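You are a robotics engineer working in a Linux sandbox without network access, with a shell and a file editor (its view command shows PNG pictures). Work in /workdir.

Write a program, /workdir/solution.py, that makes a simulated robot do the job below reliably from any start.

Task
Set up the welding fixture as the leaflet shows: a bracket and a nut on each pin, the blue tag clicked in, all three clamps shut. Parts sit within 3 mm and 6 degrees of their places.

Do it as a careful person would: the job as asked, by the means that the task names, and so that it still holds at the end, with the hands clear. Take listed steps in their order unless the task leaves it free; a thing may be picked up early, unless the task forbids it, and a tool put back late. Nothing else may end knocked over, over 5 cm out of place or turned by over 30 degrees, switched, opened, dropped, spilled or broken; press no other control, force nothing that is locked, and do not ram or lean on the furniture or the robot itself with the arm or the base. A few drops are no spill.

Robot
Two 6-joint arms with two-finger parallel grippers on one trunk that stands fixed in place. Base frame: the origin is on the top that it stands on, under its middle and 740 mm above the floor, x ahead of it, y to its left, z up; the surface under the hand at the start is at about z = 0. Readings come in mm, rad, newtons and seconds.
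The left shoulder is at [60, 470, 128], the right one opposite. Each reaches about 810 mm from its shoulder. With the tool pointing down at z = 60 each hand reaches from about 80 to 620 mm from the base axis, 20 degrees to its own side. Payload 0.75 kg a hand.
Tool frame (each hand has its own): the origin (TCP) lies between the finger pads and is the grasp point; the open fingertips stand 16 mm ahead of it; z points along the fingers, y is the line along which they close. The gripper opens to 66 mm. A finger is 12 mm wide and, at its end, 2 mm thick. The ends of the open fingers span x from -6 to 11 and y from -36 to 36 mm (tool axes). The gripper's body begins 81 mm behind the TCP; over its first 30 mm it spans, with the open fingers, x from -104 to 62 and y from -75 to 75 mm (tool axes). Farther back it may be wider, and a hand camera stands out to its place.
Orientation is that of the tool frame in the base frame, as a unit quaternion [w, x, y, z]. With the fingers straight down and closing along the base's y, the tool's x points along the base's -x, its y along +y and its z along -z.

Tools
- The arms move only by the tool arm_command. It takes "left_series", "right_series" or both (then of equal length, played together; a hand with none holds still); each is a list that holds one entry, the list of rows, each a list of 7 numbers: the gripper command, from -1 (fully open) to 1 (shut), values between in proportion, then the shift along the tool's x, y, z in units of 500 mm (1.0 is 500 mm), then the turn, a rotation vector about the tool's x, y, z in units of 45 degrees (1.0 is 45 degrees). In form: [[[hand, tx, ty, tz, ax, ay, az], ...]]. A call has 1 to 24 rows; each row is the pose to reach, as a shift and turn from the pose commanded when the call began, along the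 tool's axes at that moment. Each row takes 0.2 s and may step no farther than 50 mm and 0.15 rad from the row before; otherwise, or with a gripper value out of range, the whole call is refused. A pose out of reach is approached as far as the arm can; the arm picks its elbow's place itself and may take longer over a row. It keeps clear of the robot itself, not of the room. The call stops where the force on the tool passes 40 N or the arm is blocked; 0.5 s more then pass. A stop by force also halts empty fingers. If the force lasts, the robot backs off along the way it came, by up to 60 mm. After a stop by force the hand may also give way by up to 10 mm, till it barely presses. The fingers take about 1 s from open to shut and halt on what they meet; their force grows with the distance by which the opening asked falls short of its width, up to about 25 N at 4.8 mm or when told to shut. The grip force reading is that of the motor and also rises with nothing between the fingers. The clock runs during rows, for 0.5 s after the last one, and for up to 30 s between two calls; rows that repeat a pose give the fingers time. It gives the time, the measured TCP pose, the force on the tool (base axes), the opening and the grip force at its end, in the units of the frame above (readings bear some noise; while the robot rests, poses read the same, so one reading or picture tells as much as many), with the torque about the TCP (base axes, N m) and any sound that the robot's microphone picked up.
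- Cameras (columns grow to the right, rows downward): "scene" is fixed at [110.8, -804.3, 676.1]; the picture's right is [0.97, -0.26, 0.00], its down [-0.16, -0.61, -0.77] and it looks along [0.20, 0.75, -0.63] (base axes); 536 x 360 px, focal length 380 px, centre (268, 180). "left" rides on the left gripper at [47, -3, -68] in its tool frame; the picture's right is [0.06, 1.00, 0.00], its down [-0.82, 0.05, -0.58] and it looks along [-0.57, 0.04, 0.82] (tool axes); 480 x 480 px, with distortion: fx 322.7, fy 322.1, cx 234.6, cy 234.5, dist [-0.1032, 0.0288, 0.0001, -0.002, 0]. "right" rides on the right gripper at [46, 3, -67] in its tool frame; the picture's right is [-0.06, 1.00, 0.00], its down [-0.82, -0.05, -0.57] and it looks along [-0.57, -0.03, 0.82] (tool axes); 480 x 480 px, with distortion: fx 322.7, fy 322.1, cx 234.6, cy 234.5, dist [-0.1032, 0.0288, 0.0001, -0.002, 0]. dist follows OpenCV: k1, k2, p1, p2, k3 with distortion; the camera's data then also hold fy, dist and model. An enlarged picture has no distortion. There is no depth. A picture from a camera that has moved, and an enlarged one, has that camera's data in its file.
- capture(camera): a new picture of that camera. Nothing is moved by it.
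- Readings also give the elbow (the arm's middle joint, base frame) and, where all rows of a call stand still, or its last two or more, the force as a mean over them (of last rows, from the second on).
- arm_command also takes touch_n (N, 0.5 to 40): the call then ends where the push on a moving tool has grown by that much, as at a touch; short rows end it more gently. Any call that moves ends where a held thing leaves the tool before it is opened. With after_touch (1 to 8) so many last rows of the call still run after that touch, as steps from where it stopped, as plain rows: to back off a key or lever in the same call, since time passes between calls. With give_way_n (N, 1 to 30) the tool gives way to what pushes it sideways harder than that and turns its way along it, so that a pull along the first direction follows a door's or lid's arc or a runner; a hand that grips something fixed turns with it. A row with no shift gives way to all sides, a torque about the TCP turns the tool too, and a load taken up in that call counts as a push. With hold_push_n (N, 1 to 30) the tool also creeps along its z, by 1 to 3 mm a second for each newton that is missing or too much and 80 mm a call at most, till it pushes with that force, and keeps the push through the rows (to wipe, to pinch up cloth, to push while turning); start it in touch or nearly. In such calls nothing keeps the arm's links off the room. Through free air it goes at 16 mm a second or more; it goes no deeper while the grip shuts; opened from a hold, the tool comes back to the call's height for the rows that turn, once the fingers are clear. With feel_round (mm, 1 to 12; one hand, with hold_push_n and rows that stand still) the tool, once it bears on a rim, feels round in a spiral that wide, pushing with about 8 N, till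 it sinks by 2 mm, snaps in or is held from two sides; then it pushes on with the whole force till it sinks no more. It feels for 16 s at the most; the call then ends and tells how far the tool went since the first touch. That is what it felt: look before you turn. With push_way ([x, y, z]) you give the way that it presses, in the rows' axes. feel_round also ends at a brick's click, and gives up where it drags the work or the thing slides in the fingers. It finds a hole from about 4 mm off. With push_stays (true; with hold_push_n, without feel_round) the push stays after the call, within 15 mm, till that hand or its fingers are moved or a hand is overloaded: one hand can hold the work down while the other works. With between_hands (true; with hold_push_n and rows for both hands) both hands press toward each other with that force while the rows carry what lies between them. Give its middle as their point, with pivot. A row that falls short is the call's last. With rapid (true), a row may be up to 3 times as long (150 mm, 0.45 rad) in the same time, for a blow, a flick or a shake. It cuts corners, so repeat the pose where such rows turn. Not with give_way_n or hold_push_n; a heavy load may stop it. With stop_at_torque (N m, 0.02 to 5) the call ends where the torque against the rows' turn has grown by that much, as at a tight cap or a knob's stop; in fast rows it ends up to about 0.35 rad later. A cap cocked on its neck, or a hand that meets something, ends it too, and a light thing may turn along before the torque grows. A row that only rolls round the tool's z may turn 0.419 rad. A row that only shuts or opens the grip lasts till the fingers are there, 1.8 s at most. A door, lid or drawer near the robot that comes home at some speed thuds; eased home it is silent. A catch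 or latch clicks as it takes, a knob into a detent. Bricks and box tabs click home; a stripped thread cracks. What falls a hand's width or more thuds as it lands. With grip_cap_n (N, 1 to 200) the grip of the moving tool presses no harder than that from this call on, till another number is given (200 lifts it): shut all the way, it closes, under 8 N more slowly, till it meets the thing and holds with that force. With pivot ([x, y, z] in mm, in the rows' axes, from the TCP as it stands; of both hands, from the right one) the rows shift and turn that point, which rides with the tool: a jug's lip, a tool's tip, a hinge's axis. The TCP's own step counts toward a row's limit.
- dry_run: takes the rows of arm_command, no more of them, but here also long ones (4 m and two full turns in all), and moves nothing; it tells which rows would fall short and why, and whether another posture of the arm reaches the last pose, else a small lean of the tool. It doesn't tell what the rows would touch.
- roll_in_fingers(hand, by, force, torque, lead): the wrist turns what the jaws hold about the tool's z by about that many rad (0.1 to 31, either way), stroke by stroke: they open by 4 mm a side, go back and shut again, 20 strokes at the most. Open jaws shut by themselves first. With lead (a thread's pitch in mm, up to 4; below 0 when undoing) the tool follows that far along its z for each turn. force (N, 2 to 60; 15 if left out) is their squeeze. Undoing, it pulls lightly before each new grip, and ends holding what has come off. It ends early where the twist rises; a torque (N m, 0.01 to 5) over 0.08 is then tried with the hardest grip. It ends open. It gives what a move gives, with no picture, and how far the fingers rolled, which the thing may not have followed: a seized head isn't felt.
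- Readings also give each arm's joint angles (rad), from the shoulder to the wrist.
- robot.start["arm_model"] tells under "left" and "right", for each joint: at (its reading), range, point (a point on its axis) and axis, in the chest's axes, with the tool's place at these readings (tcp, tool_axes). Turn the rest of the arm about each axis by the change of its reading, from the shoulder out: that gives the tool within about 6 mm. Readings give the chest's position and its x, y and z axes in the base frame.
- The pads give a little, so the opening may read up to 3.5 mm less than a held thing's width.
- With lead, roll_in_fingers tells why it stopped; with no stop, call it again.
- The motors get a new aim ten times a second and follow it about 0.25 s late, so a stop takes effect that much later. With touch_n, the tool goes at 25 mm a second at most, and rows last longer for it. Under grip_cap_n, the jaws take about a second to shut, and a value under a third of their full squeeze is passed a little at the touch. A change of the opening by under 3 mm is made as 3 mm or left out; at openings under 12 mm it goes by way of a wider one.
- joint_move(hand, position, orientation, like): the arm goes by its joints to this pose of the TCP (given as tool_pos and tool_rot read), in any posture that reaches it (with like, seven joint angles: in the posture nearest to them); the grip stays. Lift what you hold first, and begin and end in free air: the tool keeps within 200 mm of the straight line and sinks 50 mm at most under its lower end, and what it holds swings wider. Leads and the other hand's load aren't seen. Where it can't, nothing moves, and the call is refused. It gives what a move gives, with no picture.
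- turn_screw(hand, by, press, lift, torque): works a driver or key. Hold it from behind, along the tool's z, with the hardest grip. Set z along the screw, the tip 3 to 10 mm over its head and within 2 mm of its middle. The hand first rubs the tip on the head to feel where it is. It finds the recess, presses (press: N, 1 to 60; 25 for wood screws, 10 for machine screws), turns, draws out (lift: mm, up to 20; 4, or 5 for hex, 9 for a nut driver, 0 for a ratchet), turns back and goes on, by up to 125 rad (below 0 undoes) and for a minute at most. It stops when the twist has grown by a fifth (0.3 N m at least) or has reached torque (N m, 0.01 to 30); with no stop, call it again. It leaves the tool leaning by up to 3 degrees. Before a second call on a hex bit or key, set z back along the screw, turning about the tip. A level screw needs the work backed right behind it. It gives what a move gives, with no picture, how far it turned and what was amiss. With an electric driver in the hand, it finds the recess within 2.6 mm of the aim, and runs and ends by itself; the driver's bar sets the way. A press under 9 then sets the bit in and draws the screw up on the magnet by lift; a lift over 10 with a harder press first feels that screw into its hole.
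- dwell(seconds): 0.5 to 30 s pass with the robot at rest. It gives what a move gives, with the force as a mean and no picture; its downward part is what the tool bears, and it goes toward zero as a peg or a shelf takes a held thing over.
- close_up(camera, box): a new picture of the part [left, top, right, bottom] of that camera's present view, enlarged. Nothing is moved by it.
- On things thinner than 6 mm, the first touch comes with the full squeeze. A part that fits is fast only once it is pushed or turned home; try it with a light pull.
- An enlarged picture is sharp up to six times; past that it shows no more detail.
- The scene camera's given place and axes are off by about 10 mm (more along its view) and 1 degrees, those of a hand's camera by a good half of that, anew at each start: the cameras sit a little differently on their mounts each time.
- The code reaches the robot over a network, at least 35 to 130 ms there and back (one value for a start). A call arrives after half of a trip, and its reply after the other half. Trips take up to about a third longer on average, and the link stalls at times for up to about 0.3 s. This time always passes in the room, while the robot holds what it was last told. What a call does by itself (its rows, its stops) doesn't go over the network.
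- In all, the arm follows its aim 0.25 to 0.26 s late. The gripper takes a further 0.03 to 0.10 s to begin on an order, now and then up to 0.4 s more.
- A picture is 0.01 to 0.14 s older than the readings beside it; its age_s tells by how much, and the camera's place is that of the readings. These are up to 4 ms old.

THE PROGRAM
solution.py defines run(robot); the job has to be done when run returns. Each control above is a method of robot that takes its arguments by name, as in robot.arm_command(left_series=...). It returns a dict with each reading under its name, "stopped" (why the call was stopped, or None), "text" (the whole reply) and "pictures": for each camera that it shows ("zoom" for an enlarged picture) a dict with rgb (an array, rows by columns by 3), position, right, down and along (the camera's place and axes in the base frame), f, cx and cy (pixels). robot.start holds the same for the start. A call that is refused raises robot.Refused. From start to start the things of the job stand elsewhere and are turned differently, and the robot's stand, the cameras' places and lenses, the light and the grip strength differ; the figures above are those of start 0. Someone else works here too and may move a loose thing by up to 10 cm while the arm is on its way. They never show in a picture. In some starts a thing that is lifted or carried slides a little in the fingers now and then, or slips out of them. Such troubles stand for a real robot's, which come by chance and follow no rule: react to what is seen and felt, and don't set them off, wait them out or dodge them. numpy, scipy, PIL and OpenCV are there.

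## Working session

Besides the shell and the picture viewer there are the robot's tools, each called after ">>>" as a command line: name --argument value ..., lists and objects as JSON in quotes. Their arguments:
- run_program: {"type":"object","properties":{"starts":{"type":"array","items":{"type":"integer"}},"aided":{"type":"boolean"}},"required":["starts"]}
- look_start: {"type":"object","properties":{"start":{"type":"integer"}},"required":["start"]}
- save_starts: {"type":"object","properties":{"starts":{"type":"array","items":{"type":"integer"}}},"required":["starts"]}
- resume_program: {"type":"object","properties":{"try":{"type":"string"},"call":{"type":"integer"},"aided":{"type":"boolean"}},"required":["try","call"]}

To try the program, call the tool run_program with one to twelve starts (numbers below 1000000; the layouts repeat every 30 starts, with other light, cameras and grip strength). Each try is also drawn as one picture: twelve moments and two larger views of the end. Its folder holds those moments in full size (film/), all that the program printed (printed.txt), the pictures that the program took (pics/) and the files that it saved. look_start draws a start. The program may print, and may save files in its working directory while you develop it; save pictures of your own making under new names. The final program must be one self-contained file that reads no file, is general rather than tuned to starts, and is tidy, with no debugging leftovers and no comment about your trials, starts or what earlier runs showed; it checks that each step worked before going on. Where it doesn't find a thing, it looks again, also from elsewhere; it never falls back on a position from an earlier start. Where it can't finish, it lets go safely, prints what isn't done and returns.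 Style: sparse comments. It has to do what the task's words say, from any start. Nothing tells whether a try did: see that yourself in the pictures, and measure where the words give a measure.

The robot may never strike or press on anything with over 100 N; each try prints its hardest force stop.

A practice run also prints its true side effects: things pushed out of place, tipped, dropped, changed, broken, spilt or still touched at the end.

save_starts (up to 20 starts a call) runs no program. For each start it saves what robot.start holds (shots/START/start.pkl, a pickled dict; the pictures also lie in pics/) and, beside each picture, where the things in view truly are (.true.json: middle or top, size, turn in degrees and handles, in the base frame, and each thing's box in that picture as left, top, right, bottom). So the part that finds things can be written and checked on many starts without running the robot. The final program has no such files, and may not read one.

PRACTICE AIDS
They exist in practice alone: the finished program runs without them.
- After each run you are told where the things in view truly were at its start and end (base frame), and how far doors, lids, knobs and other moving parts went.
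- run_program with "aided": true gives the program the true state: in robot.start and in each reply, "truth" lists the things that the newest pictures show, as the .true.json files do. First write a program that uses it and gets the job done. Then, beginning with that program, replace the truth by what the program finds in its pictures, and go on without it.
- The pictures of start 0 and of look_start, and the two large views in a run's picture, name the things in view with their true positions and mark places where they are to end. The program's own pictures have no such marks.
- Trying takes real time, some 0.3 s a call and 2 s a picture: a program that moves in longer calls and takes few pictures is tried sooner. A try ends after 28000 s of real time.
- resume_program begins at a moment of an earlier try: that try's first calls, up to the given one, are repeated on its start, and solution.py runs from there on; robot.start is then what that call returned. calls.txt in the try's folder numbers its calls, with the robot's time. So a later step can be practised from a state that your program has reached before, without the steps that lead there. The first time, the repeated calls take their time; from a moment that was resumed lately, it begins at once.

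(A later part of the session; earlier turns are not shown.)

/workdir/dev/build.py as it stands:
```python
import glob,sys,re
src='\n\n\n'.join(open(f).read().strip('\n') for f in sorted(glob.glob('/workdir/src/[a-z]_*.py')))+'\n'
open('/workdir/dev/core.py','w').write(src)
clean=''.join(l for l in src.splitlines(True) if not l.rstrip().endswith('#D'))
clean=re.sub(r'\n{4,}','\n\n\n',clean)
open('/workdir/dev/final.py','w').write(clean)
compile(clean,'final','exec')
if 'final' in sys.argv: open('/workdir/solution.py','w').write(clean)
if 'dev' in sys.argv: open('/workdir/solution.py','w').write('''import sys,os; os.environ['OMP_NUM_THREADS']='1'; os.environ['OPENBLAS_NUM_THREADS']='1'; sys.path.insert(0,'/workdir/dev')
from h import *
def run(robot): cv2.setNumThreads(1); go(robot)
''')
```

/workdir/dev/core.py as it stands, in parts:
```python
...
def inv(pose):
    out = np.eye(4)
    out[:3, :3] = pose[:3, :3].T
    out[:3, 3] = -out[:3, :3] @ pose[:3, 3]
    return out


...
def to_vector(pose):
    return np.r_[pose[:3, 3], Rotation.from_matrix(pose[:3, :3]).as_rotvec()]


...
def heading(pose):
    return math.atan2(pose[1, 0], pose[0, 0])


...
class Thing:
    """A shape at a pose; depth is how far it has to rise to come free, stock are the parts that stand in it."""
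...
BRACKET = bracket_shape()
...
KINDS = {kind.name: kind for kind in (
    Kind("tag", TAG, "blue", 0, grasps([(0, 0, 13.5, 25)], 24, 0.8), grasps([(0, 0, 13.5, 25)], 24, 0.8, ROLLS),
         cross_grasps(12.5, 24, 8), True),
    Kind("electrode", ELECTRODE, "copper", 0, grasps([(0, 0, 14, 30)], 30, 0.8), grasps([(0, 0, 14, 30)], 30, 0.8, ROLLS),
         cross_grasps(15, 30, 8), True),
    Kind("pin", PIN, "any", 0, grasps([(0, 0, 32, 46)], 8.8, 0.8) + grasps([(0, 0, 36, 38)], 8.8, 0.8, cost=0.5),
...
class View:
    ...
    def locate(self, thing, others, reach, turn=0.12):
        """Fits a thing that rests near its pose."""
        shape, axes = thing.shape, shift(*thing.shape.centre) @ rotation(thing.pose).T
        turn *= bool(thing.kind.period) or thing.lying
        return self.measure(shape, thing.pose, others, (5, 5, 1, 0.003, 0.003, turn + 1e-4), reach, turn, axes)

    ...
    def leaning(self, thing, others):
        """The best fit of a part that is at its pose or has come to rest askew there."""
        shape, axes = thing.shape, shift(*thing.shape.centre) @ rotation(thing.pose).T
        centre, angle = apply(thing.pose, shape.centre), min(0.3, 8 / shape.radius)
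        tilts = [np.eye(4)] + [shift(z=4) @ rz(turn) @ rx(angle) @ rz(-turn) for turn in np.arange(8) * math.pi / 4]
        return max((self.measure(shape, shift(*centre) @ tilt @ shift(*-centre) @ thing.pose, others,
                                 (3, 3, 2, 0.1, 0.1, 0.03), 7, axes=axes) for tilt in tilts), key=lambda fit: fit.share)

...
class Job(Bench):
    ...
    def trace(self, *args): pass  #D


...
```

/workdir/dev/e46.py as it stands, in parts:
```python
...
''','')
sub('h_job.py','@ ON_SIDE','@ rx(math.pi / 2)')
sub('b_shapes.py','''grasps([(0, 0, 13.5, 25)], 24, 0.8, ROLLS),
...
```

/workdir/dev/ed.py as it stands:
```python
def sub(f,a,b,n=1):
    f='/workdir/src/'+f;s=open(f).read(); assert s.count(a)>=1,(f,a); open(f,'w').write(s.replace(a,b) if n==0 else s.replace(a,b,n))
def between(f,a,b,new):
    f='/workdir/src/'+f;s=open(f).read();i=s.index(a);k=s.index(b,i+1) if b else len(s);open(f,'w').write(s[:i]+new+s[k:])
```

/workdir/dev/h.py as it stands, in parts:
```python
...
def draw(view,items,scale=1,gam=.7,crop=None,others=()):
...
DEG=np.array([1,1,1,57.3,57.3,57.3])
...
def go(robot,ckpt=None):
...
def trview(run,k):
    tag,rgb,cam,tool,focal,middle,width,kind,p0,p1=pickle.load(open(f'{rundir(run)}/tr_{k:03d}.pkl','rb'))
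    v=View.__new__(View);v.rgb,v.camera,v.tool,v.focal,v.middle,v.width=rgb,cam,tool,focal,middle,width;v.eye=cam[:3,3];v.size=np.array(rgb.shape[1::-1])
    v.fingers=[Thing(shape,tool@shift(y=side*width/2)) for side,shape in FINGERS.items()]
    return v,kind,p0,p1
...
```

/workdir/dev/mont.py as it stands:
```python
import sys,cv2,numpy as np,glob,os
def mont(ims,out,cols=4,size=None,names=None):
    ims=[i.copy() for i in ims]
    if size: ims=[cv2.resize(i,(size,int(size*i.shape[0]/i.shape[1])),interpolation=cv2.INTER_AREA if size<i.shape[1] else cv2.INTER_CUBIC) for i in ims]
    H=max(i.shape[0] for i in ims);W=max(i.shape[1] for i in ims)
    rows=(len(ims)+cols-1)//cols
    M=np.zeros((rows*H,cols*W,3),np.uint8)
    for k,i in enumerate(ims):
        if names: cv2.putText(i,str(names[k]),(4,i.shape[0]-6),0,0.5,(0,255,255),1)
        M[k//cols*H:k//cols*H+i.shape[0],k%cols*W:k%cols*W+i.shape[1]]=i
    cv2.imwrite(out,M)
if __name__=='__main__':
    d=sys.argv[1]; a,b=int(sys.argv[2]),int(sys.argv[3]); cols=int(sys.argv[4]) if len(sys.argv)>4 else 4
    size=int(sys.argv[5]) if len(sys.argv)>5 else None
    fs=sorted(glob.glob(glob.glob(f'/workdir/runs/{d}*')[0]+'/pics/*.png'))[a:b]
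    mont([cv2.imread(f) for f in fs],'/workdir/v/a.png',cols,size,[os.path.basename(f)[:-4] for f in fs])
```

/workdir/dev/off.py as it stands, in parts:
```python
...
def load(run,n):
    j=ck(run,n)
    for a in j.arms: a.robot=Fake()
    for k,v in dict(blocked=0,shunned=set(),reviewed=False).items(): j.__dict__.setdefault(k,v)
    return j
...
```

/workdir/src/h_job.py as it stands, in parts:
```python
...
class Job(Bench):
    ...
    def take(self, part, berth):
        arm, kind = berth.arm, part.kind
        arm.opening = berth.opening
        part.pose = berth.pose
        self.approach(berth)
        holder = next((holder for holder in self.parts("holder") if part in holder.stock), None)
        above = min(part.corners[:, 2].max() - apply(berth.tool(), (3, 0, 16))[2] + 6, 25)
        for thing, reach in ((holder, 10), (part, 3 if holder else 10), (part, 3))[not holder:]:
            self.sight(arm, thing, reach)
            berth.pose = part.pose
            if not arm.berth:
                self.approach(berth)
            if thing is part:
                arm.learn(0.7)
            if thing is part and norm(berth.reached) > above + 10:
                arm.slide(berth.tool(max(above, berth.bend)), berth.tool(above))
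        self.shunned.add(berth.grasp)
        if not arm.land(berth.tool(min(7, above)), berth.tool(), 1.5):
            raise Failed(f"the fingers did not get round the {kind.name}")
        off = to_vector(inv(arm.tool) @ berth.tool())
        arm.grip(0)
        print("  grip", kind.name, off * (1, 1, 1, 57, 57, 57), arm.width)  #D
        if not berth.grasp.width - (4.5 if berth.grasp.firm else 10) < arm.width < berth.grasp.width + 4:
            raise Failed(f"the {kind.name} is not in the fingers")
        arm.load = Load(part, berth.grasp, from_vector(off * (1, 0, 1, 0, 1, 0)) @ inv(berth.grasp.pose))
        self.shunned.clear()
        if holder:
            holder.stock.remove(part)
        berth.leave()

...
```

View /workdir/v/a.png

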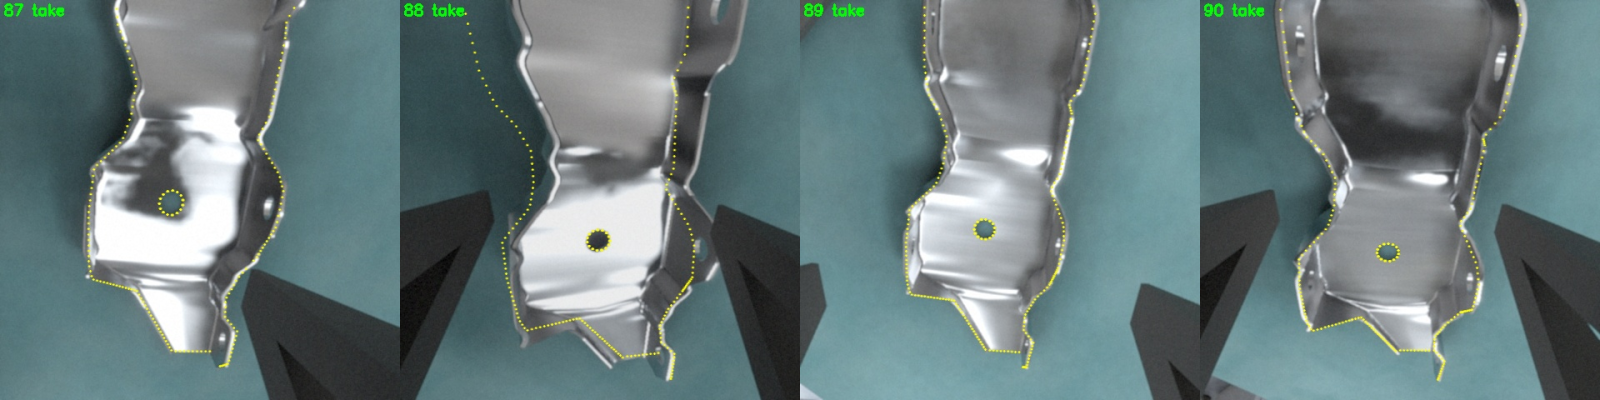

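```bash
cd /workdir/dev; awk '$1>=652 && $1<=680' ../runs/059_start135/trace.txt | grep -v ckpt | cut -c1-140; python3 - <<'EOF'
from h import *
for k in (87,88,89,90):
    v,kind,p0,p1=trview('059_start135',k)
    print(k,p0[:3,3],np.degrees(heading(p0)).round(1),p1[:3,3],np.degrees(heading(p1)).round(1),'tool in part',(inv(p1)@v.tool)[:3,3],v.width)
log=pickle.load(open('/workdir/runs/059_start135/log.pkl','rb'))
for i in range(653,663):
    n,k,r=log[i];print(i,n,r.get('left_tool_pos'),r.get('left_wrist_force'))
v,kind,p0,p1=trview('059_start135',88)
t=Thing(BRACKET,p0,KINDS['bracket'])
f=v.leaning(t,[]);print(f.share,f.count,to_vector(inv(p0)@f.pose)*DEG)
f2_=v.locate(t,[],14,0.3);print(f2_.share,to_vector(inv(p0)@f2_.pose)*DEG)
mont([draw(v,[(BRACKET,p,(0,255,255))],2) for p in (p0,f.pose)],'/workdir/v/a.png',2,700)
EOF
```

```text
652 move bracket left False 0.39 9
656 #87 take bracket l [0.2 1.9 0.0 0.0 -0.0 -0.2] 211 0.79 0.97 x1.5
659 #88 take bracket l [4.0 1.5 0.5 0.0 -0.0 5.4] 223 0.51 0.79 x1.2
660 trouble: stopped in row 4 (left hand): the force on the tool passed its limit at 47 N (the readings are from after the stop); the comman
87 [-217.09  271.49   -0.12] -137.7 [-215.97  269.91   -0.07] -137.9 tool in part [  9.01 -25.63 100.86] 65.9
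88 [-215.97  269.91   -0.07] -137.9 [-217.94  266.12    0.43] -132.6 tool in part [-19.54   2.9   50.16] 65.9
89 [-217.94  266.12    0.43] -132.6 [-217.14  269.56   -0.22] -136.6 tool in part [-26.88   1.08 136.21] 65.9
90 [-217.14  269.56   -0.22] -136.6 [-217.05  268.55   -0.44] -137.0 tool in part [-33.66  -0.11  47.62] 65.9
653 arm_command [268.3, 452.3, 280.1] [0.7, -0.3, -0.5]
654 arm_command [56.5, 292.0, 100.5] [0.2, -1.4, 5.0]
655 dwell [56.5, 292.2, 100.3] [0.5, -0.3, 4.6]
656 close_up None None
657 arm_command [93.3, 287.4, 49.9] [-0.9, -1.3, 23.5]
658 dwell [93.7, 287.4, 49.8] [-1.6, -1.8, 24.2]
659 close_up None None
660 arm_command [96.7, 282.7, 47.7] [-2.8, 3.3, 10.1]
661 dwell [96.9, 282.7, 47.9] [-1.5, 1.7, 4.8]
662 arm_command [97.0, 282.7, 48.0] [-0.4, 2.0, 3.6]
0.7083333333333334 216 [  1.29   1.17   6.24 -10.09  -0.88  -1.39]
0.56 [ 4.12  2.3   0.02 -0.01 -0.   -3.95]
```

View /workdir/v/a.png

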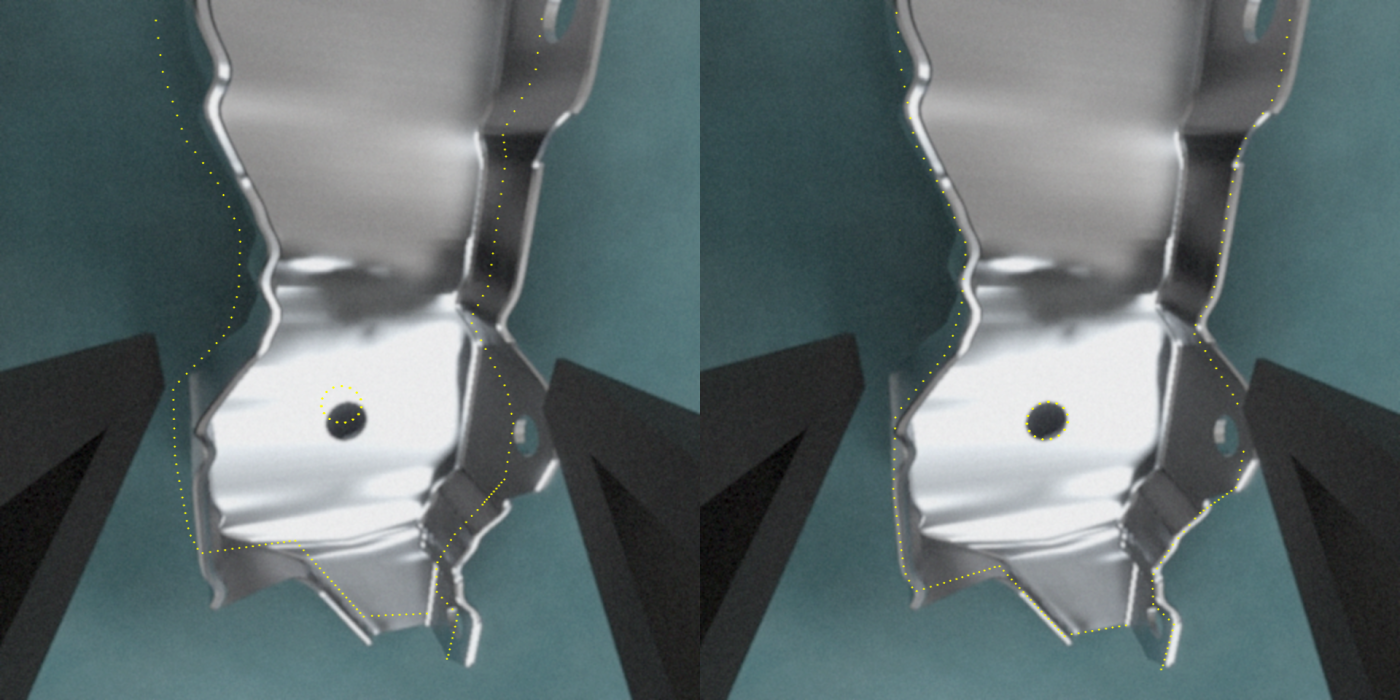

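```bash
cd /workdir/dev; python3 - <<'EOF'
from ed import *
sub('h_job.py','(3, 0, 16))[2] + 6, 25)','(3, 0, 16))[2] + 6, 32)')
EOF
python3 build.py; sed -i "s/,N))/,642))/" ../solution.py; cat ../solution.py
```

```text
import sys,os; os.environ['OMP_NUM_THREADS']='1'; os.environ['OPENBLAS_NUM_THREADS']='1'; sys.path.insert(0,'/workdir/dev')
from h import *
def run(robot): cv2.setNumThreads(1); go(robot,('059_start124',642))
```

>>> resume_program --try "059_start124" --call 642

```text
start 124: the program ran to its end; ended at 1196 s after 75 calls; force stops 0; side effects: none; picture: runs/060_start124/film.png
truly, at the start (base frame, mm): copper electrode middle [426.0, -249.0, 15.0], turned 136.0 degrees; white rest block middle [118.0, -176.0, 21.0], turned -34.0 degrees; bracket blank middle [205.0, 322.0, 17.0], turned 107.0 degrees; copper electrode middle [440.0, -382.0, 15.0], turned -118.0 degrees; white rest block middle [495.0, -267.0, 21.0], turned 81.0 degrees; bracket blank middle [362.0, 307.0, 17.0], turned -80.0 degrees; copper electrode middle [297.0, -387.0, 15.0], turned -120.0 degrees; white rest block middle [184.0, -360.0, 21.0], turned -155.0 degrees; bracket blank middle [506.0, 347.0, 17.0], turned -136.0 degrees; blue data tag middle [315.0, -494.0, 13.0], turned -30.0 degrees; pin and nut holder middle [298.0, -255.0, 13.0], turned -79.0 degrees; left red clamp middle [454.0, 100.0, 79.0], turned to 90.0 degrees (shut 0.0, open 90.0)
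truly, at the end (base frame, mm): black locating pin middle [296.0, -99.0, 35.0], turned -60.0 degrees; white rest block middle [370.0, 101.0, 29.0], turned 90.0 degrees; bracket blank middle [309.0, 1.0, 55.0], turned -180.0 degrees; weld nut middle [296.0, -98.0, 45.0], turned -90.0 degrees; black locating pin middle [294.0, 1.0, 35.0], turned -60.0 degrees; white rest block middle [370.0, 0.0, 29.0], turned -90.0 degrees; bracket blank middle [310.0, -99.0, 55.0], turned 179.0 degrees; weld nut middle [295.0, 2.0, 45.0], turned -90.0 degrees; black locating pin middle [295.0, 100.0, 35.0], turned -45.0 degrees; white rest block middle [371.0, -100.0, 29.0], turned 90.0 degrees; bracket blank middle [309.0, 100.0, 55.0], turned -178.0 degrees; weld nut middle [295.0, 101.0, 45.0], turned -148.0 degrees; blue data tag middle [233.0, -50.0, 21.0], turned 45.0 degrees; pin and nut holder middle [297.0, -256.0, 13.0], turned -79.0 degrees; left red clamp middle [414.0, 100.0, 93.0], turned to 0.2 degrees (shut 0.0, open 90.0); right red clamp middle [414.0, -100.0, 93.0], turned to -0.0 degrees (shut 0.0, open 90.0)
truly, parts that move: left red clamp turns from 0 (shut) to 90 (open) degrees: 90 at the start, 0.2 to 90 on the way, 0.2 at the end; right red clamp turns from 0 (shut) to 90 (open) degrees: 90 at the start, -0 to 90 on the way, -0 at the end; middle red clamp turns from 0 (shut) to 90 (open) degrees: 90 at the start, -0 to 90 on the way, -0 at the end
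[]
```

```bash
cd /workdir/dev; python3 build.py dev; cat > slips.py <<'EOF'
import glob,re,os,pickle,sys
n=0
for run in sorted(glob.glob('/workdir/runs/0[3-9]*_*')):
    if not os.path.exists(run+'/trace.txt'): continue
    sol=open(run+'/solution.py').read()
    if 'dropping' in sol or "go(robot,(" in sol: continue
    L=[l.rstrip() for l in open(run+'/trace.txt') if 'ckpt' not in l]
    n+=1
    for i,l in enumerate(L):
        if 'left the tool' in l:
            mv=[x for x in L[:i] if ' move ' in x][-1].split()
            nxt=[x for x in L[i+1:] if ' move ' in x or 'Giving' in x]
            print(os.path.basename(run),l.split()[0],mv[2],mv[3],'prev:',L[i-1].split()[1:3],'next',nxt[0][:40] if nxt else '', '|',L[-1][:40])
print(n)
EOF
python3 slips.py
```

```text
039_start1 310 electrode right prev: ['grip', 'electrode'] next 324 move electrode right True 0.07 0 | 1186 Not done: a electrode is not in its
040_start1 467 bracket left prev: ['grip', 'bracket'] next 471 move bracket left False 1.27 0 | 726 Not done: a clamp is not shut
040_start4 421 bracket right prev: ['grip', 'bracket'] next 425 move bracket left True 0.02 0 | 638 Not done: a clamp is not shut; a cla
041_start15 435 block right prev: ['grip', 'block'] next 492 move block right True 0.97 24 | 1065 The fixture is set up.
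041_start8 290 electrode right prev: ['grip', 'electrode'] next 297 move electrode right True 0.07 0 | 953 The fixture is set up.
046_start4 197 electrode right prev: ['grip', 'electrode'] next 205 move electrode right True 0.43 17 | 727 The fixture is set up.
046_start5 230 electrode left prev: ['grip', 'electrode'] next 254 move electrode left True 0.08 0 | 795 The fixture is set up.
048_start47 249 electrode right prev: ['grip', 'electrode'] next 302 move electrode right True 0.41 9 | 790 The fixture is set up.
048_start58 536 block left prev: ['grip', 'block'] next 542 move block left True 0.95 24 | 807 The fixture is set up.
048_start61 579 bracket right prev: ['grip', 'bracket'] next 586 move bracket left True 0.02 0 | 789 The fixture is set up.
048_start87 160 tag left prev: ['grip', 'tag'] next 171 move tag left False 2.28 26 | 952 The fixture is set up.
051_start100 368 block right prev: ['grip', 'block'] next 441 move block right True 0.97 24 | 757 Not done: 1 x block into its place, 
051_start106 658 bracket left prev: ['grip', 'bracket'] next 665 move bracket left True 0.02 0 | 874 The fixture is set up.
051_start110 265 electrode left prev: ['grip', 'electrode'] next 275 move electrode left True 0.19 9 | 724 The fixture is set up.
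057_start112 456 bracket left prev: ['grip', 'bracket'] next 463 move bracket left True 0.01 0 | 673 The fixture is set up.
057_start118 510 block right prev: ['grip', 'block'] next 518 move block right False 0.01 0 | 798 The fixture is set up.
057_start123 390 block right prev: ['grip', 'block'] next 396 move block right False 0.02 0 | 994 The fixture is set up.
057_start123 678 block right prev: ['grip', 'block'] next 684 move block right False 2.65 90 | 994 The fixture is set up.
057_start123 694 block right prev: ['grip', 'block'] next 702 move block right False 2.65 90 | 994 The fixture is set up.
059_start128 252 electrode right prev: ['grip', 'electrode'] next 260 move electrode right True 0.07 0 | 892 The fixture is set up.
113
```

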